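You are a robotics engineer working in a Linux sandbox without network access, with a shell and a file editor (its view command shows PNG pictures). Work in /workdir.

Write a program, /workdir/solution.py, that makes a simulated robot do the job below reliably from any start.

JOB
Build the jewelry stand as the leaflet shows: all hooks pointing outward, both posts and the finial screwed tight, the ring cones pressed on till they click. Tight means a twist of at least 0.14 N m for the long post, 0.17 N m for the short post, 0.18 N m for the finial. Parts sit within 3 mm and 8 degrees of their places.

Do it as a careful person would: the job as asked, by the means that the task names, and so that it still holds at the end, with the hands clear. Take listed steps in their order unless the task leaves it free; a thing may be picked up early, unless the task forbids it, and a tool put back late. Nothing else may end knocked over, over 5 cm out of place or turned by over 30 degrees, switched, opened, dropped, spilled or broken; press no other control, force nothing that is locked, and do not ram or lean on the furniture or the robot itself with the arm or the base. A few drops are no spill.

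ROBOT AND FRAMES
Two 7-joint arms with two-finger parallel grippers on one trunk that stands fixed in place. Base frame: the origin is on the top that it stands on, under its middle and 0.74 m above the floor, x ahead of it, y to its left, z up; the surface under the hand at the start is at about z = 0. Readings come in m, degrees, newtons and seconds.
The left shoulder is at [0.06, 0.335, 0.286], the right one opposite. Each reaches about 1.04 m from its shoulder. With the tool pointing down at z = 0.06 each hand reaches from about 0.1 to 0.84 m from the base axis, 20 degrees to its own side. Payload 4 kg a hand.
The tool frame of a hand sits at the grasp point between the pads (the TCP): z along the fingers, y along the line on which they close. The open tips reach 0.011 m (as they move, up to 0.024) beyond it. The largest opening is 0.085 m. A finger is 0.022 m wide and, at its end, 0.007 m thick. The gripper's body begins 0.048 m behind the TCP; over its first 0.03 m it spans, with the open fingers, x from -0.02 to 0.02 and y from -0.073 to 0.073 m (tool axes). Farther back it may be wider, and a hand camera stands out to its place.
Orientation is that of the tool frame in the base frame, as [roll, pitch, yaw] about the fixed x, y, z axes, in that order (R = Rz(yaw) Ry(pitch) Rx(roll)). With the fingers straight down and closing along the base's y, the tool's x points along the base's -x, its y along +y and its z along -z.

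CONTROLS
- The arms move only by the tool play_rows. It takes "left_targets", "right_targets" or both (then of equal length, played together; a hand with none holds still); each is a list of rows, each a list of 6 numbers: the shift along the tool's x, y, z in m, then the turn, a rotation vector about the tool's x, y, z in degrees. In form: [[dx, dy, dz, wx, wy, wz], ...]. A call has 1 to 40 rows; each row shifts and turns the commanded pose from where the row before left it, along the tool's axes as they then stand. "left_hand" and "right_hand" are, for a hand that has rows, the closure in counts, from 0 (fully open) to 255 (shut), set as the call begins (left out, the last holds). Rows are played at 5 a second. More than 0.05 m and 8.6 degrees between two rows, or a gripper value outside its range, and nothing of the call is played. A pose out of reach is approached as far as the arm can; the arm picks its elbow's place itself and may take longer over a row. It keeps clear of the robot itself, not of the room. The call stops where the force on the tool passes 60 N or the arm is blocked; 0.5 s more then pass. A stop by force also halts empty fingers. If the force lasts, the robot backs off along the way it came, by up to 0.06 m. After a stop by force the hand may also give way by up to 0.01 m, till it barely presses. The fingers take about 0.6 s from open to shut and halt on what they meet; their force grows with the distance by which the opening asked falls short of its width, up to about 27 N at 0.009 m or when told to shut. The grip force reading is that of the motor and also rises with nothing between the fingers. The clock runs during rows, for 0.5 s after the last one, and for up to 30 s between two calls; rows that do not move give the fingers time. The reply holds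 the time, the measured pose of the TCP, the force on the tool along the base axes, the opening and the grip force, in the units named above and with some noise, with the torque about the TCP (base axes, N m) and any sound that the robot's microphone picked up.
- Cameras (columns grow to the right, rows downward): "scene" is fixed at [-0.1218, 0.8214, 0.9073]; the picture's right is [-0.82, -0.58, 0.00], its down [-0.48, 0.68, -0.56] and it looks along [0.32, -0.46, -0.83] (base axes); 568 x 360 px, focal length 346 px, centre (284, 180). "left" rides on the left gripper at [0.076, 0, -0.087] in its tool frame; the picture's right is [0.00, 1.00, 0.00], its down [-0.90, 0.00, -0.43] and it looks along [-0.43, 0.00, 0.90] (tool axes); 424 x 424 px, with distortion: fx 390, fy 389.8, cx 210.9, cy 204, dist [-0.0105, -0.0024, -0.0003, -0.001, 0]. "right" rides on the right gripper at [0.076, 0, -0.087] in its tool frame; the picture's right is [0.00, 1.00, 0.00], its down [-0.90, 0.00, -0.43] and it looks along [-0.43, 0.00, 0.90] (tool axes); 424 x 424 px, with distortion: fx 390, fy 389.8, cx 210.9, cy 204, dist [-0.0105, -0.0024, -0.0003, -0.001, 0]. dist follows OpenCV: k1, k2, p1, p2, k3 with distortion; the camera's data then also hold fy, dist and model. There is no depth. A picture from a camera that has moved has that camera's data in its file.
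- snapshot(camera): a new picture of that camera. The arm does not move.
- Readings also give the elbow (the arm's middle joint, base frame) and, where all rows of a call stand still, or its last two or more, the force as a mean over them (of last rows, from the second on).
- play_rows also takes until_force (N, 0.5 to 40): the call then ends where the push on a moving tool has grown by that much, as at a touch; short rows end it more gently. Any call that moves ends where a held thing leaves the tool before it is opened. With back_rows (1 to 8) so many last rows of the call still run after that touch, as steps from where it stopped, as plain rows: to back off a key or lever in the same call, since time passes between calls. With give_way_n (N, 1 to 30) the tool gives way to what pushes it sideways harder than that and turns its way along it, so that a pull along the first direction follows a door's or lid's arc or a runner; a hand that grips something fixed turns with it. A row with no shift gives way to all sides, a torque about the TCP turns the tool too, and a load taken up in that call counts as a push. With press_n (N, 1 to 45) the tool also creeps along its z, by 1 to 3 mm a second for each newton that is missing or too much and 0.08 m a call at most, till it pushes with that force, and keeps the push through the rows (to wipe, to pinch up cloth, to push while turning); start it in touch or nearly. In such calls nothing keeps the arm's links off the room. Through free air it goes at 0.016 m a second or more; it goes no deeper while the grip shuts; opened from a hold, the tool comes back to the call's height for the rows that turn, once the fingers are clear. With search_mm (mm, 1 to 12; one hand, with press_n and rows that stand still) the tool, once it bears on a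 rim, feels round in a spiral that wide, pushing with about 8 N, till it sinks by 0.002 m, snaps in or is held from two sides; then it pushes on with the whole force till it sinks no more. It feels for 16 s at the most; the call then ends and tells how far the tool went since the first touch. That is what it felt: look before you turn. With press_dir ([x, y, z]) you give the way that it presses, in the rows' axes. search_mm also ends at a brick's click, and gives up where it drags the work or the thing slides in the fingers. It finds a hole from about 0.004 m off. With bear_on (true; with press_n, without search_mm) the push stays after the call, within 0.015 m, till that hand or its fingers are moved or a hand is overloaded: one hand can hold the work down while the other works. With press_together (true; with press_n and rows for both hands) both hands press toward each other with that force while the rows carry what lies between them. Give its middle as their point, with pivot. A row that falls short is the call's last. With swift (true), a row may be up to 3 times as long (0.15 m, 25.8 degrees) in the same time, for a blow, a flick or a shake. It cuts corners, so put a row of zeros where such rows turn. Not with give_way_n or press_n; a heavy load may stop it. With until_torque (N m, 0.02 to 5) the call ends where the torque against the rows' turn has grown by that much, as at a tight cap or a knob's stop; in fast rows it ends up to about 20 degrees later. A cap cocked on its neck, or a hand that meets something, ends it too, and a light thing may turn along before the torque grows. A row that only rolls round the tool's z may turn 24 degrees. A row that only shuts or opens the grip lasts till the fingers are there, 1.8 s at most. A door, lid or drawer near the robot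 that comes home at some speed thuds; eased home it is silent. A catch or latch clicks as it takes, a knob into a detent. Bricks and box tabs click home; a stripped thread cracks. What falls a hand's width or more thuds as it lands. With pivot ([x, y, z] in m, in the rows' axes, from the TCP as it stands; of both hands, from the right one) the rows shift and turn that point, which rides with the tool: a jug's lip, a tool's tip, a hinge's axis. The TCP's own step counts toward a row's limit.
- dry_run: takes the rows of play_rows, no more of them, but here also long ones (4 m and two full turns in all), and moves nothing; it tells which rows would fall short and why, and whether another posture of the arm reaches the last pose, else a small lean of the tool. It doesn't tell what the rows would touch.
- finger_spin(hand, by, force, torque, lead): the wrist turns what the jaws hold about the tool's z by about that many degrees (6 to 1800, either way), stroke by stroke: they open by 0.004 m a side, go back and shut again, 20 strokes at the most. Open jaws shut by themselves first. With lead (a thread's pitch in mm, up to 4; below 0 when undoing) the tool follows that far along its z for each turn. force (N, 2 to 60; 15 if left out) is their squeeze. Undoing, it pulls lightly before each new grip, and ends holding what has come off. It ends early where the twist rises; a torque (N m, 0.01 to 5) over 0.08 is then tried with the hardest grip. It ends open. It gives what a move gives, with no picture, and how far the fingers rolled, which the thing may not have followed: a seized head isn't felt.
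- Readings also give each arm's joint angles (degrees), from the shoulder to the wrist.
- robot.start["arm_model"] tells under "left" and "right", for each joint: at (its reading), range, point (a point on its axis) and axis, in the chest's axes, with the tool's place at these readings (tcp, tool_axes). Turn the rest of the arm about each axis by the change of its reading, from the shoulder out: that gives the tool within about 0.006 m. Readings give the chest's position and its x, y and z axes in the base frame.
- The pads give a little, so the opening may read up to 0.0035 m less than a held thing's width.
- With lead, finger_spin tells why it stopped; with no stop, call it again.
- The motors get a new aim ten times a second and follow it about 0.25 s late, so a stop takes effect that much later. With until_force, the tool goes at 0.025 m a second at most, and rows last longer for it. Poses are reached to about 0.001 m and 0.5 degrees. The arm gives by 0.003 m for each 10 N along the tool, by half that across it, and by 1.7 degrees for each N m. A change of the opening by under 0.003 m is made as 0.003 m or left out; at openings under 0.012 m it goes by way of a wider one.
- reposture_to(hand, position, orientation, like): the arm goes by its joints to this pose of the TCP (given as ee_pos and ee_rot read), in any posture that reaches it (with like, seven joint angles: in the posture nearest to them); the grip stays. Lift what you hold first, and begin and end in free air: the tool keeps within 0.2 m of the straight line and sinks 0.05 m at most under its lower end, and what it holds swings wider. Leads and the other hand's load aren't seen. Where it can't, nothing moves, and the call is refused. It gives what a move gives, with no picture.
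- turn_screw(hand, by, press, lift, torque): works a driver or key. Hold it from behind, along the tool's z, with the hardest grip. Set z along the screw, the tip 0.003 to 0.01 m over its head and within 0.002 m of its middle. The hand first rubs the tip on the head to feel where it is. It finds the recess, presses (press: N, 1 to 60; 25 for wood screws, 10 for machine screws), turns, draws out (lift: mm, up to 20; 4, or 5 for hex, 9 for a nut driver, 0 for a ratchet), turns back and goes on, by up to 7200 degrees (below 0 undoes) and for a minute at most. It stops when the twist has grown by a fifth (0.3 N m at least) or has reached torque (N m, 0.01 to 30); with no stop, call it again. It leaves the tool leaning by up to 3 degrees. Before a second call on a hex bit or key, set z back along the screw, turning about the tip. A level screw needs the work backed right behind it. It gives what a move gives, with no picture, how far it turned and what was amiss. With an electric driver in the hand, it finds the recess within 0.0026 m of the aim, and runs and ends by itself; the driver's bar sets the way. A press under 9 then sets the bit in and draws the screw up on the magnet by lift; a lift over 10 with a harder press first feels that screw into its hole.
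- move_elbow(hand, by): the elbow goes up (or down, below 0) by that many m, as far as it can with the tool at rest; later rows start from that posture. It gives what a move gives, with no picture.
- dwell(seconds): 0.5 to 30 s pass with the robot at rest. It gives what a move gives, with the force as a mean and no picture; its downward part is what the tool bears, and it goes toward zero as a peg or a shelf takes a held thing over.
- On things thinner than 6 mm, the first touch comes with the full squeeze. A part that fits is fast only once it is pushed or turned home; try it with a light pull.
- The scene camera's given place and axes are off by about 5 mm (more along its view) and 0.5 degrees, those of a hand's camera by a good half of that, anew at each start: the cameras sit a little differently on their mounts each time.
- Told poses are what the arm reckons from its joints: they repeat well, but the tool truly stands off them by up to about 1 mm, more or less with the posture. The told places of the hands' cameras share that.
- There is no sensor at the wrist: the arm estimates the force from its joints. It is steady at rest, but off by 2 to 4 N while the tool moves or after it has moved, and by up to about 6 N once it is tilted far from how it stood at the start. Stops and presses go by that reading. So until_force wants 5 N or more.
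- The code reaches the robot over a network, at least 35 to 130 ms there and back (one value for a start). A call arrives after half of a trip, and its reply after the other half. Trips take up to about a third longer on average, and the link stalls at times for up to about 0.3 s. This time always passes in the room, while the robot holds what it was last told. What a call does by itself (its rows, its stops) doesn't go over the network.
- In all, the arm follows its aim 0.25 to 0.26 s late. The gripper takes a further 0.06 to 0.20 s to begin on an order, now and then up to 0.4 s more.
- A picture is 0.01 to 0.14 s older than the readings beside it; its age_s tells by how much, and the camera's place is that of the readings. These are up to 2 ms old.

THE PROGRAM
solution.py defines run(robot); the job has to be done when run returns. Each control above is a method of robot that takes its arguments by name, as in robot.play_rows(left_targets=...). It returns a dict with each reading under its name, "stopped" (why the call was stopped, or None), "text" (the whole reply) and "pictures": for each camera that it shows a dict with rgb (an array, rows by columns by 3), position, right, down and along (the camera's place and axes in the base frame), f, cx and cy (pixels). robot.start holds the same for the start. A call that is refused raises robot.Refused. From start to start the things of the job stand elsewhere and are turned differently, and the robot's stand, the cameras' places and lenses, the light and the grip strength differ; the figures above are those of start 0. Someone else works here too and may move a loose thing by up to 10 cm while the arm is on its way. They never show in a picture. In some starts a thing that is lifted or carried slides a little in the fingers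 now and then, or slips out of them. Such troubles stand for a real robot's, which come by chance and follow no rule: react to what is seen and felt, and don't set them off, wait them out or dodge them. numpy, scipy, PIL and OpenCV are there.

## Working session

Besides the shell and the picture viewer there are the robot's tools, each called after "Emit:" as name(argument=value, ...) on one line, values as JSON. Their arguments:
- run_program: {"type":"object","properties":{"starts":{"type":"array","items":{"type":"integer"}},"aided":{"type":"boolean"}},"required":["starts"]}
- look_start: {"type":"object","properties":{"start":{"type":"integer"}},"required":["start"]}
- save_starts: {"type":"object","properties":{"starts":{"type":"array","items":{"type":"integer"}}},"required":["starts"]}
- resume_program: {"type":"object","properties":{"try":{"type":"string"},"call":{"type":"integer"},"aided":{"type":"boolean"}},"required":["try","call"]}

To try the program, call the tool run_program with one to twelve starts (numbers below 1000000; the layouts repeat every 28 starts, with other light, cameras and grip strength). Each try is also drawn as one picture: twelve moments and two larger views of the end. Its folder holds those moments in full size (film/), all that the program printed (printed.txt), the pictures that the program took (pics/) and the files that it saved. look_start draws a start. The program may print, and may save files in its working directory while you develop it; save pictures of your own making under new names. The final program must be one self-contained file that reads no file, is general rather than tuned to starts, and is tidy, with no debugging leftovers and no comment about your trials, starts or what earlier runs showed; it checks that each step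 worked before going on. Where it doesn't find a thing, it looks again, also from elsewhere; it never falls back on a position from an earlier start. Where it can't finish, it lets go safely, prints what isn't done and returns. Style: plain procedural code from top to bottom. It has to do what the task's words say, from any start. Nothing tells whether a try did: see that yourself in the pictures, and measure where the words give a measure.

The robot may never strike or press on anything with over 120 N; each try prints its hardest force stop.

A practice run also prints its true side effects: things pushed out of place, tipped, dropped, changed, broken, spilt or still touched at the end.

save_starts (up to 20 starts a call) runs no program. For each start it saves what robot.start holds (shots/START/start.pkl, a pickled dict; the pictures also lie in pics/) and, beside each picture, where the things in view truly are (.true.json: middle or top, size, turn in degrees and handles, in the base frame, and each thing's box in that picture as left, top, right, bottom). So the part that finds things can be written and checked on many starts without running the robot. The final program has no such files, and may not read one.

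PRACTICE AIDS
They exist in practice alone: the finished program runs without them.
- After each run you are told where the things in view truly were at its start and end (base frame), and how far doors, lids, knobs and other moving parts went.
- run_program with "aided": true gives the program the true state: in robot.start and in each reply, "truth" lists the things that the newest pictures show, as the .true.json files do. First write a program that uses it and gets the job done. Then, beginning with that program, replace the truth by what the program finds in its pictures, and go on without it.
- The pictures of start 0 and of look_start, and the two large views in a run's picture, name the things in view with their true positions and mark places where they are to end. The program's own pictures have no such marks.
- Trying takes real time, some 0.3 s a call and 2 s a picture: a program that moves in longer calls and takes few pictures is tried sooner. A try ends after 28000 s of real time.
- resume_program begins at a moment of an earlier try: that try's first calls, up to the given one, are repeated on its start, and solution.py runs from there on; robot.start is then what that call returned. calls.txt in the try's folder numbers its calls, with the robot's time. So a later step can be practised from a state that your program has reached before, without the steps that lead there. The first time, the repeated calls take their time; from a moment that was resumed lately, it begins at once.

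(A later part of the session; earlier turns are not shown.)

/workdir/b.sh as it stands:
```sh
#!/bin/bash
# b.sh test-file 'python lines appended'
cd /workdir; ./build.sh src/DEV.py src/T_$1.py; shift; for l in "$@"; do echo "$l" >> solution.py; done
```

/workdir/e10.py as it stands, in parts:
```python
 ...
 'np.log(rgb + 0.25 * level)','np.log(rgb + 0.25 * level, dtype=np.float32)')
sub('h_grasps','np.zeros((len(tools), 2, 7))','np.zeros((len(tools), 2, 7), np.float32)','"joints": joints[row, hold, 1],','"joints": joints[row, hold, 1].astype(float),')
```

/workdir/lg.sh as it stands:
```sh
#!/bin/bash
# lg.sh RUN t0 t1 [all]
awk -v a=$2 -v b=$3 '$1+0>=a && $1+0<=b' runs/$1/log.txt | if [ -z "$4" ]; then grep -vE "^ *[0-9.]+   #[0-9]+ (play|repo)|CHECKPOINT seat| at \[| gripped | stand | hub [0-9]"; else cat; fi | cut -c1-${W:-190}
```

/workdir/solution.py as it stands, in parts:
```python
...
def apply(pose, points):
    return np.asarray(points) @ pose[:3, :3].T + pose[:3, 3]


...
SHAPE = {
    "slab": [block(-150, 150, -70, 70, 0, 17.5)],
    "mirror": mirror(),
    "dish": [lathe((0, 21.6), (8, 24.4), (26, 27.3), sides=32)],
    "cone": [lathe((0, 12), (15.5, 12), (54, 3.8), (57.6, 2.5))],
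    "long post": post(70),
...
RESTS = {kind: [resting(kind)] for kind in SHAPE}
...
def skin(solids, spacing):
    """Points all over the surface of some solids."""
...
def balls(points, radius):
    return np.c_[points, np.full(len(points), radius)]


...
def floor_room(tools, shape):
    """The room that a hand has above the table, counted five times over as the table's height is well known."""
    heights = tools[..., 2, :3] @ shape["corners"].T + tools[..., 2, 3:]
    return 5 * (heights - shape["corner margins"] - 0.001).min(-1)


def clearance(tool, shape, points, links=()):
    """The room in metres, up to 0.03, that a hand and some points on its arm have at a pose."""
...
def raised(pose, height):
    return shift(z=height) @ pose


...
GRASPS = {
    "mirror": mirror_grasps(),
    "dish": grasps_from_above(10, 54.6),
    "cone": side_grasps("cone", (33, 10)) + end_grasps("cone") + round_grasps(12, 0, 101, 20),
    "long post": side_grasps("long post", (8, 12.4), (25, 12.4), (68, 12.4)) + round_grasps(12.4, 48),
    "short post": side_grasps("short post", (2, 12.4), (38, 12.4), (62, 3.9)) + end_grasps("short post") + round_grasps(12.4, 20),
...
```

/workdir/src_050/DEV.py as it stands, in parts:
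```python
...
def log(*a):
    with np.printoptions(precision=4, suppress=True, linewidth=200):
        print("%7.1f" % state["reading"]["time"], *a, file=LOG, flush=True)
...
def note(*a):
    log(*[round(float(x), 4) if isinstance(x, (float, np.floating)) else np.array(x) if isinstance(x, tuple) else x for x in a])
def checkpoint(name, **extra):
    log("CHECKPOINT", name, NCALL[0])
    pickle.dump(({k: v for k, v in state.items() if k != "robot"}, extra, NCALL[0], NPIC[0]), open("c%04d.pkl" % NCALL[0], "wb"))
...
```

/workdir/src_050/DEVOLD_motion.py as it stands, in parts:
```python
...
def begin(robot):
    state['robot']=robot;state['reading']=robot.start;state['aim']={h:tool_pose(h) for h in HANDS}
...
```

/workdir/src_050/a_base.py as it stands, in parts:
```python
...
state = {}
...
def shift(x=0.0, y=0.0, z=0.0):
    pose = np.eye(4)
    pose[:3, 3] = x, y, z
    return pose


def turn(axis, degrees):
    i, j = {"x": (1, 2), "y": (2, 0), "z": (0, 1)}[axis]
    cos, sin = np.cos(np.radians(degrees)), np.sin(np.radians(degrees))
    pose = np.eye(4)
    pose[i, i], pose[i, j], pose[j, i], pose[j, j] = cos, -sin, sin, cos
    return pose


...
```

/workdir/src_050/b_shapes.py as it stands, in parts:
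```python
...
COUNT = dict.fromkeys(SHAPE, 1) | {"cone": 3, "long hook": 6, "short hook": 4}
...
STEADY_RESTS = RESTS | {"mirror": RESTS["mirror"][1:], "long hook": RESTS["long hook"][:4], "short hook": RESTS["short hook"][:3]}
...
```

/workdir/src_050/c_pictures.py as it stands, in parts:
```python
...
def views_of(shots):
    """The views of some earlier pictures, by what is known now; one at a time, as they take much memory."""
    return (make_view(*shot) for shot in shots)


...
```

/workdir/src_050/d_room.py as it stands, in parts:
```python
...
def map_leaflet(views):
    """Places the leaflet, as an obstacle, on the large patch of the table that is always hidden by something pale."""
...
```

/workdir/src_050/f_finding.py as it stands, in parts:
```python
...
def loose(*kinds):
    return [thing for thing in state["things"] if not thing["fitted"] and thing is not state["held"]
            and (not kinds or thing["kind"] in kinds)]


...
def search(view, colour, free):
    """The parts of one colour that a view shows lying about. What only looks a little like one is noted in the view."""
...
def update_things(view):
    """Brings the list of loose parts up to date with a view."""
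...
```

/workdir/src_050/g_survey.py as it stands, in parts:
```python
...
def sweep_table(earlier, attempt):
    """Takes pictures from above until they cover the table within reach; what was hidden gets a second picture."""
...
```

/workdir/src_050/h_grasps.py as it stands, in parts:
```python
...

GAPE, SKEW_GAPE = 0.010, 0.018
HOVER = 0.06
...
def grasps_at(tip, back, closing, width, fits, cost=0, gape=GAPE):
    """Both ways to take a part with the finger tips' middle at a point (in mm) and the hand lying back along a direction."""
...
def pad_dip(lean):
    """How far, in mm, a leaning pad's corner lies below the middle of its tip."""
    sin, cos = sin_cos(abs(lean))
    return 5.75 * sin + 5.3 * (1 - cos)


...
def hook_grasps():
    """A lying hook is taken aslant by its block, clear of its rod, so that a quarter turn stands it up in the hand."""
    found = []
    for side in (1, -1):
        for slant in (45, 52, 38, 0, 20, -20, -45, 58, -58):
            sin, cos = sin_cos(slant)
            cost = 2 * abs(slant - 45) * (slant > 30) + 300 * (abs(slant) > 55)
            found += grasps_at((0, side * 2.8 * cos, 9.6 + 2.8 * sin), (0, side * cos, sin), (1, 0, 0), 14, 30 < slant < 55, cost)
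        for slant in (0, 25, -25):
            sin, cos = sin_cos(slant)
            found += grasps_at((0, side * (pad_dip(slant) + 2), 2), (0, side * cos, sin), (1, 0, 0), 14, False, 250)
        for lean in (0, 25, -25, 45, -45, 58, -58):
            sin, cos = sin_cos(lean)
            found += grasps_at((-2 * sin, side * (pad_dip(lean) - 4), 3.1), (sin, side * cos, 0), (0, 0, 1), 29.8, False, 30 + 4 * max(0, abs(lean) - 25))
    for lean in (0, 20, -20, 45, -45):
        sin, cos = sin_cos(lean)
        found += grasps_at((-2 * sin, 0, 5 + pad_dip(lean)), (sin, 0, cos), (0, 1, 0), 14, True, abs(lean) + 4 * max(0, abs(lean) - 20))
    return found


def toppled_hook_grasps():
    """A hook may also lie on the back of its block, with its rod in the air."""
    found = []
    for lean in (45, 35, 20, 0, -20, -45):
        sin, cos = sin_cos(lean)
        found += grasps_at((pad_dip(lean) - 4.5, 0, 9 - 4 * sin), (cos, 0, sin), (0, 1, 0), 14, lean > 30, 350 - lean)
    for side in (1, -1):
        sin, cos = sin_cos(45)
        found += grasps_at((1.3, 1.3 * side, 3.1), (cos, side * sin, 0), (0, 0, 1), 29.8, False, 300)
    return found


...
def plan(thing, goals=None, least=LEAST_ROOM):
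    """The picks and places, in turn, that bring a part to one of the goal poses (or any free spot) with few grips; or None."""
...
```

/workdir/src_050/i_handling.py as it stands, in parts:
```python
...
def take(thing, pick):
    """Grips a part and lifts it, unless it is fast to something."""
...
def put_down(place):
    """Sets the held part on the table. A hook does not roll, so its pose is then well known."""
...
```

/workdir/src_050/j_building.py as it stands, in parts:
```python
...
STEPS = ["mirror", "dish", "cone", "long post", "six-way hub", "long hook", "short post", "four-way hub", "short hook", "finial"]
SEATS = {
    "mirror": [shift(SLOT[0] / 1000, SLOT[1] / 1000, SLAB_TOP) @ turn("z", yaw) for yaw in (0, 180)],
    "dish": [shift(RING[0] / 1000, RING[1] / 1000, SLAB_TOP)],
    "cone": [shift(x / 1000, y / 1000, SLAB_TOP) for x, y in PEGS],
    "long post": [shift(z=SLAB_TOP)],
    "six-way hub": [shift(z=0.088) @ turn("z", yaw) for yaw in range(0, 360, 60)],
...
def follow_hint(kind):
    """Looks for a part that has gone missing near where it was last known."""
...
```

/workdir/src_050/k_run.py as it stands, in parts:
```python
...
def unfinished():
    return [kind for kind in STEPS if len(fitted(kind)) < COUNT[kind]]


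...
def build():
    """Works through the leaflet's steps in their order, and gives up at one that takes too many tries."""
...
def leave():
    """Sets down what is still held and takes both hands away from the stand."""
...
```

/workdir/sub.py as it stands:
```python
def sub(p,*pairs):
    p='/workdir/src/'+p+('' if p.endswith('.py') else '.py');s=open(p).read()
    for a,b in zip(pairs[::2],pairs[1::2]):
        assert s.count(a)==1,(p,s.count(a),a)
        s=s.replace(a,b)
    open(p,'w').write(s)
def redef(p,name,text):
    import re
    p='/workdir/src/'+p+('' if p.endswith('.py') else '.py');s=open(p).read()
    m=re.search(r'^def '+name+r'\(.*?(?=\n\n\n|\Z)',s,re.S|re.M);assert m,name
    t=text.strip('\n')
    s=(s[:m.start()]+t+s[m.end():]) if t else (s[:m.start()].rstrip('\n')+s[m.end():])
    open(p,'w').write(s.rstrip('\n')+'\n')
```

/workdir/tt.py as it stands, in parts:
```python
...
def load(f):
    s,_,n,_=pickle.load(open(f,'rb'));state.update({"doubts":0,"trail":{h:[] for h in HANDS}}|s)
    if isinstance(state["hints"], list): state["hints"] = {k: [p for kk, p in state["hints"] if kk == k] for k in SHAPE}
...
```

```bash
cd /workdir && ls runs/050_start2121 runs/050_start2121/pics | tail -40 | tr '\n' ' '; ls runs/050_start2121/pics | wc -l; df -h . | tail -1
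```

```text
852_left.json 852_left.png 859_left.json 859_left.png 869_left.json 869_left.png 880_left.json 880_left.png 883_left.json 883_left.png 890_left.json 890_left.png 892_left.json 892_left.png 894_left.json 894_left.png 896_left.json 896_left.png 899_left.json 899_left.png 907_left.json 907_left.png 911_left.json 911_left.png 919_left.json 919_left.png 929_left.json 929_left.png 931_left.json 931_left.png 933_left.json 933_left.png 935_left.json 935_left.png 942_left.json 942_left.png 948_left.json 948_left.png 958_left.json 958_left.png 280
/dev/vda        252G   23G   59G  28% /
```

```bash
cd /workdir && ls runs/050_start2121/pics | grep "^7[2-9]" | tr '\n' ' '; python - <<'E'
import json,numpy as np,glob
for f in sorted(glob.glob('runs/050_start2121/pics/[789]*.json')):
    n=f.split('/')[-1]
    if int(n[:3])<720: continue
    j=json.load(open(f))
    p,r,d,a=[np.array(j[k]) for k in ('position','right','down','along')]
    y=r; x=-0.9*d-0.43*a; z=-0.43*d+0.9*a
    t=p-0.076*x+0.087*z
    print(n,t.round(3),'z',z.round(2),'y',y.round(2))
E
```

```text
720_left.json 720_left.png 726_right.json 726_right.png 758_right.json 758_right.png 765_left.json 765_left.png 767_left.json 767_left.png 774_left.json 774_left.png 781_left.json 781_left.png 791_left.json 791_left.png 798_left.json 798_left.png 720_left.json [ 0.195 -0.027  0.256] z [ 0.59  0.03 -0.8 ] y [-0.04  1.    0.01]
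726_right.json [0.271 0.414 0.085] z [ 0.13  0.69 -0.71] y [ 0.98 -0.18  0.  ]
758_right.json [0.44  0.317 0.083] z [ 0.61  0.35 -0.71] y [-0.5   0.87  0.  ]
765_left.json [0.497 0.259 0.264] z [-0.  0. -1.] y [-0.87 -0.5   0.  ]
767_left.json [0.486 0.347 0.085] z [-0.53 -0.01 -0.85] y [ 0.02 -1.    0.  ]
774_left.json [0.471 0.326 0.085] z [ 0.02  0.71 -0.7 ] y [-1.    0.02 -0.01]
781_left.json [0.461 0.306 0.086] z [ 0.    0.71 -0.71] y [-1. -0. -0.]
791_left.json [0.476 0.327 0.085] z [-0.53  0.   -0.85] y [ 0.   -1.   -0.01]
798_left.json [0.461 0.304 0.085] z [ 0.03  0.71 -0.71] y [-1.    0.03 -0.  ]
804_left.json [0.467 0.309 0.085] z [-0.35  0.61 -0.71] y [-0.86 -0.5  -0.  ]
814_left.json [0.47  0.333 0.085] z [-0.45 -0.26 -0.85] y [ 0.5  -0.86  0.  ]
824_left.json [0.475 0.333 0.084] z [-0.62 -0.34 -0.7 ] y [-0.48  0.88  0.  ]
836_left.json [0.444 0.318 0.085] z [ 0.46  0.27 -0.85] y [ 0.51 -0.86 -0.  ]
846_left.json [0.463 0.313 0.085] z [-0.42  0.57 -0.7 ] y [-0.81 -0.59 -0.  ]
848_left.json [0.52  0.348 0.265] z [ 0. -0. -1.] y [ 0.35 -0.94  0.  ]
850_left.json [0.357 0.133 0.088] z [ 0.06  0.34 -0.94] y [-0.98  0.17 -0.  ]
852_left.json [0.448 0.354 0.085] z [-0.36 -0.38 -0.85] y [ 0.72 -0.69 -0.  ]
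859_left.json [0.451 0.353 0.085] z [-0.49 -0.5  -0.71] y [-0.71  0.7   0.  ]
869_left.json [0.427 0.33  0.085] z [ 0.35  0.39 -0.85] y [ 0.75 -0.67 -0.  ]
880_left.json [0.423 0.327 0.085] z [ 0.28  0.45 -0.85] y [-0.84  0.54  0.  ]
883_left.json [0.418 0.366 0.085] z [-0.28 -0.45 -0.85] y [ 0.85 -0.52 -0.  ]
890_left.json [0.347 0.133 0.091] z [-0.  0. -1.] y [-0.95 -0.31  0.  ]
892_left.json [ 0.292 -0.285  0.191] z [-0.  0. -1.] y [-0.01  1.    0.  ]
894_left.json [ 0.325 -0.28   0.194] z [-0.04 -0.2  -0.98] y [-0.99  0.17  0.  ]
896_left.json [ 0.325 -0.281  0.103] z [-0.09 -0.21 -0.97] y [ 0.92 -0.39 -0.  ]
899_left.json [0.402 0.338 0.085] z [ 0.3   0.44 -0.84] y [ 0.83 -0.55  0.  ]
907_left.json [0.403 0.339 0.085] z [ 0.28  0.45 -0.85] y [-0.84  0.54  0.  ]
911_left.json [0.399 0.377 0.085] z [-0.27 -0.45 -0.85] y [ 0.86 -0.51 -0.  ]
919_left.json [0.382 0.349 0.085] z [ 0.29  0.45 -0.84] y [ 0.84 -0.55  0.  ]
929_left.json [0.408 0.353 0.085] z [-0.6   0.38 -0.7 ] y [-0.53 -0.85  0.  ]
931_left.json [0.421 0.363 0.179] z [-0.  0. -1.] y [-0. -1. -0.]
933_left.json [0.395 0.331 0.179] z [ 0.  0. -1.] y [-0.98 -0.18 -0.  ]
935_left.json [0.379 0.352 0.085] z [ 0.23  0.47 -0.85] y [-0.89  0.46  0.01]
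942_left.json [0.396 0.362 0.088] z [-0.31  0.15 -0.94] y [-0.45 -0.89  0.01]
948_left.json [0.407 0.341 0.087] z [-0.34 -0.   -0.94] y [ 0. -1.  0.]
958_left.json [0.394 0.355 0.085] z [-0.   -0.53 -0.85] y [ 1. -0.  0.]
```

```bash
cd /workdir && sed -n "/^def hand_shape/,/^def obstacles/p" solution.py | head -70; cat > t60.py <<'E'
exec(open('tt.py').read())
for kind in GRASPS:
    for r,rest in enumerate(RESTS[kind]):
        own=balls(apply(rest,skin(SHAPE[kind],0.001)),0)
        out=[]
        for i,g in enumerate(GRASPS[kind]):
            t=rest@g['tool']
            if not(t[2,2]<-0.42 and abs(t[2,1])<0.56) or floor_room(t[None],g['shape'])[0]<=0.002: continue
            c=min(clearance(raised(t,h),g['shape'],own) for h in np.arange(0,0.07,0.002))
            if c<0.0025: out.append((i,round(c*1000,1),round(g['width']*1000),g['fits']))
        print(kind,r,out)
E
python t60.py
```

```text
def hand_shape(width, load=()):
    """The hand at an opening, with the solids that it holds: corners, boxes and the margins that they need."""
    solids = pads(width) + finger_links(width) + HAND_BODY + list(load)
    margins = np.array([0.0] * 2 + [0.001] * 4 + [0.004] * len(HAND_BODY) + [0.0] * len(load))
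    low, high = np.array([solid.min(0) for solid in solids]), np.array([solid.max(0) for solid in solids])
    return {"corners": np.vstack(solids), "corner margins": np.repeat(margins, [len(solid) for solid in solids]),
            "middles": (low + high) / 2, "halves": (high - low) / 2, "margins": margins}


def floor_room(tools, shape):
    """The room that a hand has above the table, counted five times over as the table's height is well known."""
    heights = tools[..., 2, :3] @ shape["corners"].T + tools[..., 2, 3:]
    return 5 * (heights - shape["corner margins"] - 0.001).min(-1)


def clearance(tool, shape, points, links=()):
    """The room in metres, up to 0.03, that a hand and some points on its arm have at a pose."""
    corners = apply(tool, shape["corners"])
    room = min(0.03, floor_room(tool, shape), inside(corners, state["walls"]).min())
    high = points[points[:, 2] > 0.1]
    for link in links:
        room = min(room, (np.linalg.norm(high[:, :3] - link, axis=1) - high[:, 3]).min() - 0.05, inside(link[None], state["walls"])[0] - 0.05)
    points = points[points[:, 2] + points[:, 3] > corners[:, 2].min() - 0.03]
    points = points[np.abs(points[:, 0] - tool[0, 3]) < 0.45]
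    local = (points[:, :3] - tool[:3, 3]) @ tool[:3, :3]
    near = (np.abs(local[:, 0]) < 0.13 + points[:, 3]) & (np.abs(local[:, 1]) < 0.11 + points[:, 3]) & (local[:, 2] < 0.15)
    local, radii = local[near].T.copy(), points[near, 3]
    for middle, half, margin in zip(shape["middles"], shape["halves"], shape["margins"]):
        beyond = np.abs(local - middle[:, None]) - half[:, None]
        distances = np.sqrt((np.maximum(beyond, 0) ** 2).sum(0)) + np.minimum(beyond.max(0), 0)
        room = min(room, (distances - radii).min(initial=1) - margin)
    return room


def posture_clearance(hand, joints, shape, points):
    elbow, wrist, tool = arm_chain(hand, joints)
    return clearance(tool, shape, points, (elbow, (elbow + wrist) / 2, (elbow + 3 * wrist) / 4))


# ---------------------------------------------------------------- moving

class Trouble(Exception):
    """A step did not go as planned."""


class Blocked(Trouble):
    """The arm cannot get to a place this way."""


def tool_pose(hand):
    reading = state["reading"]
    return make_pose(reading[hand + "_ee_pos"], Rotation.from_euler("xyz", reading[hand + "_ee_rot"], degrees=True).as_matrix())


def joints_of(hand):
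    return np.array(state["reading"][hand + "_joint angles"]) * JOINT_SIGN[hand]


def opening(hand):
    return state["reading"][hand + "_gripper_width"]


def call(control, **arguments):
    """Runs one of the robot's controls, and notes sounds and the loss of a held part."""
    try:
        reply = state["reading"] = getattr(state["robot"], control)(**arguments)
    except state["robot"].Refused as refusal:
        raise Blocked(f"{control} was refused: {refusal}") from refusal
    state["heard"] += str(reply.get("heard", ""))
    held = state["held"]Traceback (most recent call last):
  File "/workdir/t60.py", line 9, in <module>
    c=min(clearance(raised(t,h),g['shape'],own) for h in np.arange(0,0.07,0.002))
  File "/workdir/t60.py", line 9, in <genexpr>
    c=min(clearance(raised(t,h),g['shape'],own) for h in np.arange(0,0.07,0.002))
          ~~~~~~~~~^^^^^^^^^^^^^^^^^^^^^^^^^^^^
  File "/workdir/src/d_room.py", line 121, in clearance
    room = min(0.03, floor_room(tool, shape), inside(corners, state["walls"]).min())
                                                              ~~~~~^^^^^^^^^
KeyError: 'walls'
```

```bash
cd /workdir && ls -d runs/048* | head -1; sed -i "1a load(last(sorted(os.path.basename(d) for d in glob.glob('runs/048*'))[0]))\nfloor_room_=floor_room\nfloor_room=lambda t,s: 1" t60.py && sed -i 's/or floor_room(t/or floor_room_(t/' t60.py && python t60.py
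```

```text
runs/048_start1149
mirror 0 [(16, np.float64(-21.6), 64, True), (17, np.float64(-21.6), 64, True), (18, np.float64(-51.0), 64, True), (19, np.float64(-51.0), 64, True)]
mirror 1 [(10, np.float64(-15.0), 64, True), (11, np.float64(-15.0), 64, True), (14, np.float64(-45.0), 64, True)]
dish 0 []
cone 0 []
cone 1 []
long post 0 []
long post 1 []
short post 0 []
short post 1 []
finial 0 []
finial 1 [(4, np.float64(1.7), 20, False), (5, np.float64(1.7), 20, False)]
six-way hub 0 []
four-way hub 0 []
long hook 0 [(0, np.float64(-24.9), 14, True), (1, np.float64(-24.9), 14, True), (2, np.float64(-47.8), 14, True), (4, np.float64(2.0), 14, True), (5, np.float64(2.0), 14, True), (6, np.float64(1.9), 14, False), (7, np.float64(1.9), 14, False), (8, np.float64(2.2), 14, False), (9, np.float64(2.2), 14, False), (10, np.float64(1.7), 14, False), (11, np.float64(1.7), 14, False), (12, np.float64(1.3), 14, False), (13, np.float64(1.3), 14, False), (18, np.float64(1.1), 14, False), (19, np.float64(1.1), 14, False), (20, np.float64(0.7), 14, False), (21, np.float64(0.7), 14, False)]
long hook 1 [(38, np.float64(2.1), 14, True), (39, np.float64(2.1), 14, True), (41, np.float64(2.2), 14, True), (42, np.float64(2.1), 14, True), (43, np.float64(2.1), 14, True), (44, np.float64(1.9), 14, False), (45, np.float64(1.9), 14, False), (46, np.float64(2.1), 14, False), (47, np.float64(2.1), 14, False), (48, np.float64(1.7), 14, False), (49, np.float64(1.7), 14, False), (50, np.float64(-23.8), 14, False), (51, np.float64(-23.8), 14, False), (56, np.float64(1.1), 14, False), (57, np.float64(1.1), 14, False), (58, np.float64(0.6), 14, False), (59, np.float64(0.6), 14, False)]
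long hook 2 [(34, np.float64(-1.9), 30, False), (35, np.float64(-1.9), 30, False), (72, np.float64(-1.9), 30, False), (73, np.float64(-1.9), 30, False), (98, np.float64(-1.9), 30, False), (99, np.float64(-1.9), 30, False), (100, np.float64(-20.4), 30, False), (101, np.float64(-20.4), 30, False)]
long hook 3 [(0, np.float64(1.7), 14, True), (1, np.float64(1.7), 14, True), (2, np.float64(2.0), 14, True), (3, np.float64(2.0), 14, True), (4, np.float64(1.3), 14, True), (5, np.float64(1.3), 14, True), (14, np.float64(2.3), 14, False), (15, np.float64(2.3), 14, False), (38, np.float64(1.7), 14, True), (39, np.float64(1.7), 14, True), (40, np.float64(2.0), 14, True), (41, np.float64(2.0), 14, True), (42, np.float64(-13.3), 14, True), (43, np.float64(-13.3), 14, True), (52, np.float64(2.2), 14, False), (53, np.float64(2.2), 14, False)]
long hook 4 [(12, np.float64(1.3), 14, False), (13, np.float64(1.3), 14, False), (16, np.float64(1.2), 14, False), (17, np.float64(1.2), 14, False), (50, np.float64(-36.9), 14, False), (51, np.float64(-36.9), 14, False), (54, np.float64(1.2), 14, False), (55, np.float64(1.2), 14, False)]
short hook 0 [(0, np.float64(-24.9), 14, True), (1, np.float64(-24.9), 14, True), (2, np.float64(-47.8), 14, True), (4, np.float64(2.0), 14, True), (5, np.float64(2.0), 14, True), (6, np.float64(2.0), 14, False), (7, np.float64(2.0), 14, False), (8, np.float64(2.4), 14, False), (9, np.float64(2.4), 14, False), (10, np.float64(1.4), 14, False), (11, np.float64(1.4), 14, False), (12, np.float64(0.7), 14, False), (13, np.float64(0.7), 14, False), (18, np.float64(1.2), 14, False), (19, np.float64(1.2), 14, False), (20, np.float64(0.9), 14, False), (21, np.float64(0.9), 14, False)]
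short hook 1 [(44, np.float64(1.9), 14, False), (45, np.float64(1.9), 14, False), (46, np.float64(2.3), 14, False), (47, np.float64(2.3), 14, False), (48, np.float64(1.3), 14, False), (49, np.float64(1.3), 14, False), (50, np.float64(-23.8), 14, False), (51, np.float64(-23.8), 14, False), (56, np.float64(1.1), 14, False), (57, np.float64(1.1), 14, False), (58, np.float64(0.8), 14, False), (59, np.float64(0.8), 14, False)]
short hook 2 [(34, np.float64(-1.9), 30, False), (35, np.float64(-1.9), 30, False), (72, np.float64(-1.9), 30, False), (73, np.float64(-1.9), 30, False), (98, np.float64(-1.9), 30, False), (99, np.float64(-1.9), 30, False), (100, np.float64(-20.4), 30, False), (101, np.float64(-20.4), 30, False)]
short hook 3 [(0, np.float64(-0.2), 14, True), (1, np.float64(-0.2), 14, True), (2, np.float64(0.3), 14, True), (3, np.float64(0.3), 14, True), (5, np.float64(-0.3), 14, True), (14, np.float64(0.7), 14, False), (15, np.float64(0.7), 14, False), (38, np.float64(-0.2), 14, True), (39, np.float64(-0.2), 14, True), (40, np.float64(0.3), 14, True), (41, np.float64(0.3), 14, True), (42, np.float64(-0.3), 14, True), (52, np.float64(0.7), 14, False), (53, np.float64(0.7), 14, False)]
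short hook 4 [(12, np.float64(0.7), 14, False), (13, np.float64(0.7), 14, False), (16, np.float64(0.6), 14, False), (17, np.float64(0.6), 14, False), (50, np.float64(-42.4), 14, False), (51, np.float64(-42.4), 14, False), (54, np.float64(0.4), 14, False), (55, np.float64(0.4), 14, False)]
```

```bash
cd /workdir && python - <<'E'
import glob,re
for f in sorted(glob.glob('runs/0[34]*/log.txt')):
    L=open(f).read().split('\n')
    for i,l in enumerate(L):
        m=re.search(r"PLAN (\w+ hook) \[\('\w', \[(\d+)\]",l)
        if m and int(m[2]) in (98,99,100,101):
            nxt=[x[:90] for x in L[i+1:i+25] if 'gripped' in x or 'TROUBLE' in x][:1]
            print(f[5:-8],m[1],m[2],nxt)
E
ls -d runs/048*
```

```text
030_start24 short hook 99 [' 1528.8 gripped 0.0189 0.0298 [-0.0004 -0.0001 -0.0006]']
030_start24 short hook 98 [' 1547.9 TROUBLE the short hook is not where it was']
030_start53 short hook 99 [' 1684.9 gripped 0.0188 0.0298 [ 0.0011 -0.0004 -0.0014]']
030_start53 short hook 98 [' 1687.6 TROUBLE the right arm finds no clear way']
031_start56 long hook 99 ['  923.0 gripped 0.0183 0.0298 [ 0.0012 -0.0007 -0.0014]']
031_start56 long hook 98 ['  942.1 gripped 0.0299 0.0298 [0.0002 0.     0.0001]']
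031_start56 long hook 99 [' 1038.9 gripped 0.0296 0.0298 [-0.0005 -0.0003 -0.0003]']
031_start60 short hook 99 [' 1534.8 gripped 0.0187 0.0298 [ 0.0002  0.     -0.0014]']
031_start60 short hook 99 [' 1565.9 gripped 0.0187 0.0298 [ 0.0008  0.     -0.0008]']
032_start64 long hook 98 [' 1082.2 TROUBLE the long hook does not look as expected']
039_start1012 short hook 99 [' 1466.4 gripped 0.0184 0.0298 [ 0.0005  0.0009 -0.0009]']
039_start1012 short hook 99 [' 1494.0 gripped 0.03 0.0298 [ 0.0003  0.0001 -0.0002]']
039_start1065 short hook 99 [' 1401.7 gripped 0.0184 0.0298 [ 0.001  -0.0003 -0.0011]']
039_start1065 short hook 98 [' 1487.6 gripped 0.03 0.0298 [0.0001 0.0001 0.0009]']
041_start1145 short hook 98 [' 1601.6 gripped 0.03 0.0298 [ 0.0001 -0.      0.0001]']
041_start1146 long hook 98 [' 1094.5 gripped 0.0183 0.0298 [-0.001   0.0001 -0.0005]']
041_start1146 short hook 99 [' 1692.3 gripped 0.0179 0.0298 [ 0.0008  0.0002 -0.0001]']
041_start1147 short hook 98 [' 1522.7 gripped 0.0299 0.0298 [-0.0001 -0.0001  0.0001]']
044_start1148 long hook 98 ['  920.5 gripped 0.0179 0.0298 [-0.0007 -0.     -0.0007]']
044_start1156 short hook 99 [' 1691.6 gripped 0.0184 0.0298 [ 0.0011 -0.0008 -0.0006]']
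044_start1160 long hook 98 [' 1026.5 gripped 0.03 0.0298 [-0.0007  0.0009  0.    ]']
044_start1174 short hook 101 [' 2013.5 gripped 0.03 0.0298 [ 0.0007  0.0005 -0.    ]']
048_start1149 short hook 99 [' 1685.7 gripped 0.0295 0.0298 [ 0.0001 -0.0004 -0.0004]']
048_start1161 long hook 98 [' 1139.5 gripped 0.03 0.0298 [-0.0005 -0.0001 -0.0005]']
048_start1173 short hook 98 [' 1981.6 gripped 0.0299 0.0298 [-0.0005 -0.0001  0.0003]']
runs/048_start1149
runs/048_start1151
runs/048_start1155
runs/048_start1157
runs/048_start1158
runs/048_start1159
runs/048_start1161
runs/048_start1163
runs/048_start1167
runs/048_start1173
runs/048_start2017
```

```bash
cd /workdir && python - <<'E'
from sub import *
sub('h_grasps','GAPE, SKEW_GAPE = 0.010, 0.018','GAPE, KNOB_GAPE, SKEW_GAPE = 0.010, 0.021, 0.018',
'''            found += grasps_at((-2 * sin, side * (pad_dip(lean) - 4), 3.1), (sin, side * cos, 0), (0, 0, 1), 29.8, False, 30 + 4 * max(0, abs(lean) - 25))
''','''            tip, cost = (-2 * sin, side * (pad_dip(lean) - 4), 3.1), 30 + 4 * max(0, abs(lean) - 25)
            found += grasps_at(tip, (sin, side * cos, 0), (0, 0, 1), 29.8, False, cost, KNOB_GAPE if lean > 50 else GAPE)
''',
'''with its rod in the air."""''','''with its rod in the air; jaws that take it by its ends have to pass the rod's knob."""''',
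'''grasps_at((1.3, 1.3 * side, 3.1), (cos, side * sin, 0), (0, 0, 1), 29.8, False, 300)''','''grasps_at((0.9, 0.9 * side, 3.1), (cos, side * sin, 0), (0, 0, 1), 29.8, False, 300, KNOB_GAPE)''')
E
cat > src/T_s.py <<'E'
class Proxy:
    def __init__(self, robot, start): self.r, self.start = robot, start
    def __getattr__(self, k): return getattr(self.r, k)
def run(robot):
    r = robot.dwell(seconds=0.5)
    r["pictures"] = {c: robot.snapshot(camera=c)["pictures"][c] for c in ("scene", "left", "right")}
    shots = begin(Proxy(robot, r))
    slab = shift(0.214, -0.065) @ turn("z", 94)
    state["slab"] = {"kind": "slab", "pose": slab, "fitted": True}
    state["things"] = [state["slab"]] + [{"kind": k, "pose": slab @ s, "fitted": True, "twist": .26, "clicked": True} for k in STEPS[:-1] for s in SEATS[k][:COUNT[k]] if not (k == "short hook" and (slab @ s)[0, 3] < 0.19)]
    try:
        shots += sweep_table(shots, 0)
        map_leaflet([{key: view[key] for key in ("eye", "lens", "rgb", "free", "pale", "marble")} for view in views_of(shots)])
        for view in views_of(shots):
            update_things(view)
        checkpoint("surveyed")
        every = GRASPS["short hook"]
        for n in range(10):
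            try:
                hook = max(loose("short hook"), key=lambda t: t["trust"])
                GRASPS["short hook"] = [every[i] for i in ((98, 99, 100, 101) if n % 3 else (34, 35, 72, 73))]
                STEADY_RESTS["short hook"] = RESTS["short hook"][2:3]
                steps = plan(hook)
                note("TEST", n, hook["pose"][:3, 0], hook["pose"][:3, 3], bool(steps))
                if steps:
                    take(hook, steps[0])
                    put_down(steps[1])
            except Trouble as e:
                log("TROUBLE", e)
                if not loose("short hook"): follow_hint("short hook")
        GRASPS["short hook"], STEADY_RESTS["short hook"] = every, RESTS["short hook"][:3]
        build()
        leave()
    except Exception:
        log(traceback.format_exc())
    checkpoint("end")
    print(unfinished())
E
./b.sh s
```

```text
2308 solution.py
```

Emit:
resume_program(try="050_start2121", call=685, aided=true)

```text
start 2121: the program ran to its end; ended at 2376 s after 238 calls; force stops 0; side effects: none; picture: runs/052_start2121/film.png
truly, at the start (base frame, m): marble slab middle [0.214, -0.065, 0.016], turned 94.0 degrees; two-sided mirror middle [0.353, 0.101, 0.041], turned -78.0 degrees; six-way hub middle [0.55, -0.439, 0.013], turned -108.0 degrees; long hook middle [0.265, -0.262, 0.007], turned 11.0 degrees; long hook middle [0.203, -0.463, 0.007], turned -6.0 degrees; long hook middle [0.295, -0.56, 0.007], turned 97.0 degrees; long hook middle [0.243, -0.653, 0.007], turned 172.0 degrees; long hook middle [0.406, -0.476, 0.007], turned 120.0 degrees; long hook middle [0.165, -0.311, 0.007], turned -157.0 degrees; four-way hub middle [0.448, -0.071, 0.013], turned -49.0 degrees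; short hook middle [0.268, 0.414, 0.007], turned -96.0 degrees; short hook middle [0.478, 0.181, 0.007], turned 52.0 degrees; short hook middle [0.21, 0.288, 0.007], turned 11.0 degrees; ring cone middle [0.425, -0.377, 0.008], turned 141.0 degrees; ring cone middle [0.521, -0.55, 0.008], turned 45.0 degrees; ring cone middle [0.104, -0.474, 0.008], turned 152.0 degrees
truly, at the end (base frame, m): marble slab middle [0.214, -0.065, 0.016], turned 94.0 degrees; earring dish middle [0.249, -0.171, 0.031], turned 88.0 degrees; two-sided mirror middle [0.175, -0.167, 0.059], turned -86.0 degrees; six-way hub middle [0.214, -0.065, 0.101], turned -28.0 degrees; long hook middle [0.272, -0.096, 0.108], turned -28.0 degrees; long hook middle [0.269, -0.03, 0.108], turned 32.0 degrees; long hook middle [0.156, -0.034, 0.108], turned 152.0 degrees; long hook middle [0.158, -0.1, 0.108], turned -148.0 degrees; long hook middle [0.217, -0.132, 0.106], turned -88.0 degrees; long hook middle [0.211, 0.002, 0.106], turned 92.0 degrees; four-way hub middle [0.214, -0.066, 0.167], turned -84.0 degrees; short hook middle [0.269, -0.061, 0.174], turned 4.0 degrees; short hook middle [0.158, -0.071, 0.174], turned -175.0 degrees; short hook middle [0.208, -0.01, 0.174], turned 95.0 degrees; short hook middle [0.219, -0.121, 0.174], turned -85.0 degrees; ring cone middle [0.248, 0.027, 0.047], turned -150.0 degrees
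[]
```

```bash
cd /workdir && grep -E "TEST|gripped|TROUBLE|grip short|PLAN|FORCE|Trace|Error|TWIST|ALIGN" runs/052_start2121/log.txt | cut -c1-190
```

```text
 1754.0 TEST 0 [-0.0002 -0.0001  1.    ] [0.4541 0.3311 0.007 ] True
 1776.4 gripped 0.0299 0.0298 [ 0.0013 -0.0006 -0.0011]
 1784.4 TROUBLE the short hook slipped out of the fingers
 1803.4 TEST 1 [ 0.9868  0.0007 -0.1618] [0.5499 0.33   0.0308] False
 1803.4 TEST 2 [ 0.9868  0.0007 -0.1618] [0.5499 0.33   0.0308] False
 1803.4 TEST 3 [ 0.9868  0.0007 -0.1618] [0.5499 0.33   0.0308] False
 1803.4 TEST 4 [ 0.9868  0.0007 -0.1618] [0.5499 0.33   0.0308] False
 1803.4 TEST 5 [ 0.9868  0.0007 -0.1618] [0.5499 0.33   0.0308] False
 1803.4 TEST 6 [ 0.9868  0.0007 -0.1618] [0.5499 0.33   0.0308] False
 1803.4 TEST 7 [ 0.9868  0.0007 -0.1618] [0.5499 0.33   0.0308] False
 1803.4 TEST 8 [ 0.9868  0.0007 -0.1618] [0.5499 0.33   0.0308] False
 1803.4 TEST 9 [ 0.9868  0.0007 -0.1618] [0.5499 0.33   0.0308] False
 1822.8 TROUBLE there was no way to fit a short hook
 1846.0 gripped 0.014 0.014 [0.0001 0.0006 0.    ]
 1849.0 TROUBLE there was no way to fit a short hook
 1865.2 grip short hook 0.8846 [-0.0003 -0.0002  0.    ] 0.4214
 1872.7 PLAN short hook [('l', [35], 0, 26, [0.53, 0.24]), ('l', [35], 0, 22, [0.57, 0.24]), ('l', [87], 0, 13, [0.57, 0.24]), ('l', [87], 0, 190, [0.17, -0.07])]
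 1889.8 gripped 0.0296 0.0298 [-0.0004 -0.0003 -0.0002]
 1907.9 grip short hook 0.9356 [0.0001 0.0001 0.0005] 0.18
 1915.9 PLAN short hook [('l', [87], 0, 11, [0.57, 0.24]), ('l', [87], 0, 191, [0.17, -0.07])]
 1932.2 gripped 0.014 0.014 [ 0.0003  0.0004 -0.0004]
 1936.5 grip short hook 0.8395 [ 0.0003 -0.      0.0003] 0.8816
 1944.1 PLAN short hook [('l', [87], 0, 11, [0.57, 0.24]), ('l', [87], 0, 191, [0.17, -0.07])]
 1952.5 gripped 0.014 0.014 [-0.0001 -0.0004 -0.0002]
 1971.2 grip short hook 0.7403 [ 0.      0.0001 -0.    ] 0.1565
 1979.2   #124 play_r l {'uforce': 7} [0.155, -0.0672, 0.1908] F [1.9, 0.9, 3.3] w 0.014  ['stopped in row 13 (left hand): FORCE; ']
 1987.6 ALIGN 7.3558
 2001.0 gripped 0.026 0.026 [ 0.0004 -0.0001 -0.0003]
 2010.5 ALIGN -1.2228
 2010.5 PLAN finial [('r', [23], 0, 100, [0.36, -0.16]), ('r', [23], 0, 26, [0.48, -0.14]), ('r', [16], 0, 9, [0.48, -0.14]), ('r', [16], 0, 55, [0.21, -0.07])]
 2026.8 gripped 0.0268 0.0266 [-0.0004  0.0001 -0.0001]
 2047.2 PLAN finial [('r', [16], 0, 1, [0.48, -0.14]), ('r', [16], 0, 61, [0.21, -0.07])]
 2063.2 gripped 0.0268 0.0266 [ 0.0001  0.0002 -0.0001]
 2077.5   #174 play_r r {'uforce': 7} [0.2142, -0.065, 0.2139] F [0.3, -0.8, 1.5] w 0.0268  ['stopped in row 10 (right hand): FORCE; ']
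 2345.9 TWIST 0.26
```

```bash
cd /workdir && ./lg.sh 052_start2121 1765 1790 all | cut -c1-260; python - <<'E'
import glob,re,collections
C=collections.Counter()
for f in sorted(glob.glob('runs/04[0148]*/log.txt')+glob.glob('runs/039*/log.txt')):
    key=None;g=None
    for l in open(f):
        m=re.search(r"PLAN (\w+ hook) \[\('\w', \[(\d+)\]",l)
        if m: g=int(m[2])
        elif 'PLAN' in l or 'RESCUE' in l or 'SQUEEZE' in l: g=None
        m=re.search(r"gripped (\S+) (\S+)",l)
        if m:
            key=None
            if g is not None and abs(float(m[1])-float(m[2]))<0.003:
                key=(m[2], 'toppled' if g>=98 else '58' if g in (34,35,72,73,36,37,74,75) else ''); C[key,'n']+=1
        if 'TROUBLE' in l and 'slipped' in l and key: C[key,'slip']+=1
for k in sorted(C): print(k,C[k])
E
```

```text
 1766.5   #40 repost r  [0.2907, -0.231, 0.1972] F [1.2, -0.1, 0.7] w 0.0848 6.0 
 1770.6   #41 repost r  [0.4413, 0.3229, 0.0853] F [0.1, -1.0, 1.3] w 0.0848 1.0 
 1770.6   #42 picture 18 right
 1770.6 spot short hook 0.9373 1.0 [0.4535 0.3314 0.007 ]
 1772.8   #43 play_r r {'hand': 103} [0.4398, 0.3218, 0.0538] F [0.0, -0.6, 1.6] w 0.0507  
 1775.0   #44 play_r r {'uforce': 10} [0.4404, 0.3231, 0.0252] F [0.7, -1.3, 2.2] w 0.0507  
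 1776.4   #45 play_r r {'hand': 255} [0.4405, 0.3234, 0.0264] F [0.5, -0.7, 2.6] w 0.0299  
 1776.4 gripped 0.0299 0.0298 [ 0.0013 -0.0006 -0.0011]
 1779.3   #46 play_r r {'uforce': 14} [0.4401, 0.3236, 0.0865] F [0.8, -2.0, -0.6] w 0.0299  
 1784.4   #48 play_r r {'hand': 0} [0.51, 0.3277, 0.0747] F [0.7, -1.5, 1.1] w 0.0848  
 1784.4   #48 DROP reposture_to ['left_ee_pos: [0.388, 0.4494, 0.5093]', 'left_gripper_width: 0.0853', 'right_ee_pos: [0.51, 0.3277, 0.0747]', 'right_gripper_width: 0.0848']
 1784.4 TROUBLE the short hook slipped out of the fingers
 1788.0   #49 repost r  [0.3728, -0.1532, 0.3075] F [0.7, 0.4, 0.8] w 0.0848 1.0 
(('0.014', ''), 'n') 838
(('0.014', ''), 'slip') 38
(('0.026', ''), 'n') 101
(('0.0298', ''), 'n') 67
(('0.0298', ''), 'slip') 6
(('0.0298', '58'), 'n') 36
(('0.0298', '58'), 'slip') 4
(('0.0298', 'toppled'), 'n') 9
(('0.0298', 'toppled'), 'slip') 1
```

```bash
cd /workdir && python - <<'E'
s=open('src/T_s.py').read()
s=s.replace('''                STEADY_RESTS["short hook"] = RESTS["short hook"][2:3]
''','''                STEADY_RESTS["short hook"] = RESTS["short hook"][2:3]
                if hook["pose"][2, 0] < 0.9: GRASPS["short hook"] = every
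''').replace('range(10)','range(1, 19)').replace('''        build()
        leave()
''','')
open('src/T_s.py','w').write(s)
E
./b.sh s
```

```text
2307 solution.py
```

Emit:
resume_program(try="050_start2121", call=685, aided=true)

```text
start 2121: the program ran to its end; ended at 1980 s after 157 calls; force stops 0; side effects: none; picture: runs/053_start2121/film.png
truly, at the start (base frame, m): marble slab middle [0.214, -0.065, 0.016], turned 94.0 degrees; two-sided mirror middle [0.353, 0.101, 0.041], turned -78.0 degrees; six-way hub middle [0.55, -0.439, 0.013], turned -108.0 degrees; long hook middle [0.265, -0.262, 0.007], turned 11.0 degrees; long hook middle [0.203, -0.463, 0.007], turned -6.0 degrees; long hook middle [0.295, -0.56, 0.007], turned 97.0 degrees; long hook middle [0.243, -0.653, 0.007], turned 172.0 degrees; long hook middle [0.406, -0.476, 0.007], turned 120.0 degrees; long hook middle [0.165, -0.311, 0.007], turned -157.0 degrees; four-way hub middle [0.448, -0.071, 0.013], turned -49.0 degrees; short hook middle [0.268, 0.414, 0.007], turned -96.0 degrees; short hook middle [0.478, 0.181, 0.007], turned 52.0 degrees; short hook middle [0.21, 0.288, 0.007], turned 11.0 degrees; ring cone middle [0.425, -0.377, 0.008], turned 141.0 degrees; ring cone middle [0.521, -0.55, 0.008], turned 45.0 degrees; ring cone middle [0.104, -0.474, 0.008], turned 152.0 degrees
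truly, at the end (base frame, m): marble slab middle [0.214, -0.065, 0.016], turned 94.0 degrees; earring dish middle [0.249, -0.171, 0.031], turned 88.0 degrees; two-sided mirror middle [0.175, -0.167, 0.059], turned -86.0 degrees; long hook middle [0.273, -0.096, 0.106], turned -28.0 degrees; four-way hub middle [0.214, -0.065, 0.167], turned -88.0 degrees; short hook middle [0.27, -0.065, 0.174], turned 0.0 degrees; short hook middle [0.401, 0.347, 0.023], turned -58.0 degrees; short hook middle [0.216, -0.121, 0.174], turned -88.0 degrees; finial middle [0.364, -0.182, 0.014], turned -73.0 degrees; short hook holder middle [0.275, 0.22, 0.01], turned -90.0 degrees; mirror holder middle [0.353, 0.101, 0.007], turned -78.0 degrees
['short hook', 'finial']
```

```bash
cd /workdir && grep -E "TEST|gripped|TROUBLE|grip short|PLAN|FORCE|Trace|Error|TWIST|ALIGN" runs/053_start2121/log.txt | cut -c1-150
```

```text
 1752.1 TEST 1 [-0.0001 -0.0001  1.    ] [0.4538 0.3316 0.007 ] True
 1779.1 gripped 0.0299 0.0298 [ 0.0006 -0.0004 -0.0004]
 1790.1 grip short hook 0.8906 [-0.0004  0.0001 -0.0003] 0.4733
 1797.5 TEST 2 [-0.  0.  1.] [0.3922 0.2445 0.007 ] True
 1805.5 gripped 0.0299 0.0298 [ 0.0007  0.0005 -0.0003]
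 1809.3 grip short hook 0.8992 [-0.0005  0.0001 -0.0003] 0.5391
 1816.9 TEST 3 [-0.  0.  1.] [0.3922 0.2445 0.007 ] True
 1838.9 gripped 0.0299 0.0298 [ 0.0001 -0.0003 -0.0007]
 1843.8 grip short hook 0.9103 [ 0.0002  0.0001 -0.0002] 0.4621
 1851.6 TEST 4 [0. 0. 1.] [0.4   0.249 0.007] True
 1863.7 gripped 0.0299 0.0298 [-0.0002 -0.0002  0.0002]
 1867.4 grip short hook 0.9112 [ 0.0003  0.0002 -0.0001] 1.2051
 1872.5 TROUBLE the short hook slipped out of the fingers
 1875.3 TEST 5 [-0.0001 -0.0002  1.    ] [0.3606 0.2536 0.007 ] True
 1890.4 gripped 0.0187 0.0298 [-0.0001  0.0008 -0.0003]
 1893.3 TROUBLE the short hook was not gripped well
 1893.3 TEST 6 [-0.0022 -0.0057  1.    ] [0.3614 0.2541 0.0074] True
 1909.2 gripped 0.0299 0.0298 [-0.0001 -0.0003 -0.0012]
 1914.6 grip short hook 0.9528 [-0.0006  0.     -0.0004] 0.417
 1922.3 TEST 7 [-0. -0.  1.] [0.38  0.331 0.007] True
 1933.9 gripped 0.0299 0.0298 [-0.0001  0.0003  0.0002]
 1937.7 grip short hook 0.8651 [-0.     -0.0002  0.    ] 0.4825
 1945.4 TEST 8 [-0. -0.  1.] [0.38  0.331 0.007] True
 1955.1 gripped 0.0299 0.0298 [-0.0003  0.0002 -0.0002]
 1959.1 grip short hook 0.9242 [ 0.0001 -0.0002 -0.0001] 0.2549
 1966.9 TEST 9 [-0. -0.  1.] [0.4   0.331 0.007] True
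 1976.9 gripped 0.0299 0.0298 [-0.0005 -0.0005 -0.0004]
 1980.2 TROUBLE the short hook slipped out of the fingers
 1980.2 TEST 10 [-0.8467 -0.0482 -0.5299] [0.2926 0.3056 0.0116] False
 1980.2 TEST 11 [-0.8467 -0.0482 -0.5299] [0.2926 0.3056 0.0116] False
 1980.2 TEST 12 [-0.8467 -0.0482 -0.5299] [0.2926 0.3056 0.0116] False
 1980.2 TEST 13 [-0.8467 -0.0482 -0.5299] [0.2926 0.3056 0.0116] False
 1980.2 TEST 14 [-0.8467 -0.0482 -0.5299] [0.2926 0.3056 0.0116] False
 1980.2 TEST 15 [-0.8467 -0.0482 -0.5299] [0.2926 0.3056 0.0116] False
 1980.2 TEST 16 [-0.8467 -0.0482 -0.5299] [0.2926 0.3056 0.0116] False
 1980.2 TEST 17 [-0.8467 -0.0482 -0.5299] [0.2926 0.3056 0.0116] False
 1980.2 TEST 18 [-0.8467 -0.0482 -0.5299] [0.2926 0.3056 0.0116] False
```

```bash
cd /workdir && python final.py; cat runs/050_start2108/printed.txt | head -3; awk '$2>150 && $2<520 {printf "%s:%.1f%s ", $1, $2-p, substr($4,1,1)} {p=$2}' runs/050_start2108/calls.txt; echo; ls runs/050_start2108/film; python - <<'E'
from PIL import Image, ImageDraw
import glob
ds=sorted(glob.glob('runs/050_start*'))
W=Image.new('RGB',(6*290,4*290))
for i,d in enumerate(ds):
    fs=sorted(glob.glob(d+'/pics/*.png'),key=lambda f:int(f.split('/')[-1].split('_')[0]))
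    for k,f in enumerate((fs[-2],fs[-1])):
        im=Image.open(f).resize((290,290)); ImageDraw.Draw(im).text((3,3),d[-4:],fill='yellow'); j=2*i+k; W.paste(im,(j%6*290,j//6*290))
W.save('tmp/m.png')
E
```

```text
undefined set() 2194 lines; longest 159
At the cone: there is no room to grip the cone.
At the long hook: the long hook slipped out of the fingers.
At the long hook: the long hook is not where it was.
62:3.0p 63:2.9r 64:2.1r 65:2.0r 66:2.0r 67:0.1s 68:3.5p 69:1.7p 70:1.0p 71:1.8p 72:4.8r 73:3.0r 74:1.4p 75:0.1s 76:3.7p 77:2.2p 78:1.3p 79:3.0p 80:1.7r 81:0.1s 82:1.4p 83:1.5p 84:3.6p 85:1.1p 86:1.8p 87:1.6p 88:0.2s 89:4.6r 90:0.2s 91:3.8r 92:0.2s 93:2.8p 94:2.2p 95:1.7p 96:3.1p 97:2.6r 98:0.2s 99:1.6p 100:1.4p 101:2.6p 102:1.0p 103:1.8p 104:1.2p 105:0.2s 106:5.4r 107:5.2r 108:5.2r 109:1.3r 110:0.1s 111:2.0p 112:2.2p 113:1.3p 114:3.0p 115:4.6r 116:3.0r 117:2.8r 118:4.8r 119:1.8r 120:0.2s 121:3.7p 122:1.4p 123:1.0p 124:1.9p 125:1.6r 126:1.5r 127:1.6r 128:2.1r 129:1.2p 130:0.1s 131:3.1p 132:2.2p 133:1.3p 134:3.0p 135:1.9r 136:0.2s 137:1.5p 138:1.5p 139:2.7p 140:1.2p 141:2.1p 142:1.2p 143:1.4p 144:2.3p 145:1.3p 146:1.4p 147:0.1s 148:9.1r 149:0.1s 150:3.6p 151:2.2p 152:1.7p 153:3.1p 154:2.7r 155:2.7r 156:2.9r 157:3.2r 158:0.1s 159:4.1p 160:1.5p 161:1.0p 162:1.8p 163:3.9r 164:3.4r 165:3.9r 166:0.2s 167:2.3p 168:2.2p 169:1.3p 170:3.0p 171:2.3r 172:2.9r 173:0.1s 174:1.7p 175:1.4p 176:2.4p 177:1.3p 178:2.0p 179:1.3p 180:1.4p 181:3.6p 182:1.3p 183:1.4p 184:0.1s 185:3.2r 186:2.6r 187:3.0r 188:1.2p 189:0.1s 190:3.5p 191:2.2p 192:1.0p 193:3.1p 194:3.0r 195:0.1s 196:3.5p 197:1.4p 198:1.0p 199:1.9p 200:2.6r 201:2.5r 202:2.9r 203:3.1r 204:1.4p 205:0.2s 206:3.4r 207:0.1s 208:2.1p 209:2.2p 210:1.8p 211:3.0p 212:3.7r 213:3.1r 214:2.6r 215:2.3r 216:0.2s 217:3.6p 218:1.6p 219:1.0p 220:1.8p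 221:1.5r 222:1.6r 223:1.4p 224:0.1s 225:3.0p 226:2.3p 227:1.0p 228:3.0p 229:2.9r 230:0.1s 231:1.7p 232:1.4p 233:2.8p 234:1.0p 235:2.0p 236:1.3p 237:1.4p 238:2.3p 239:1.2p 240:1.6p 241:0.2s 242:6.1r 
00_0s.png
01_54s.png
02_145s.png
03_209s.png
04_332s.png
05_509s.png
06_793s.png
07_1038s.png
08_1283s.png
09_1501s.png
10_1852s.png
11_2176s.png
```

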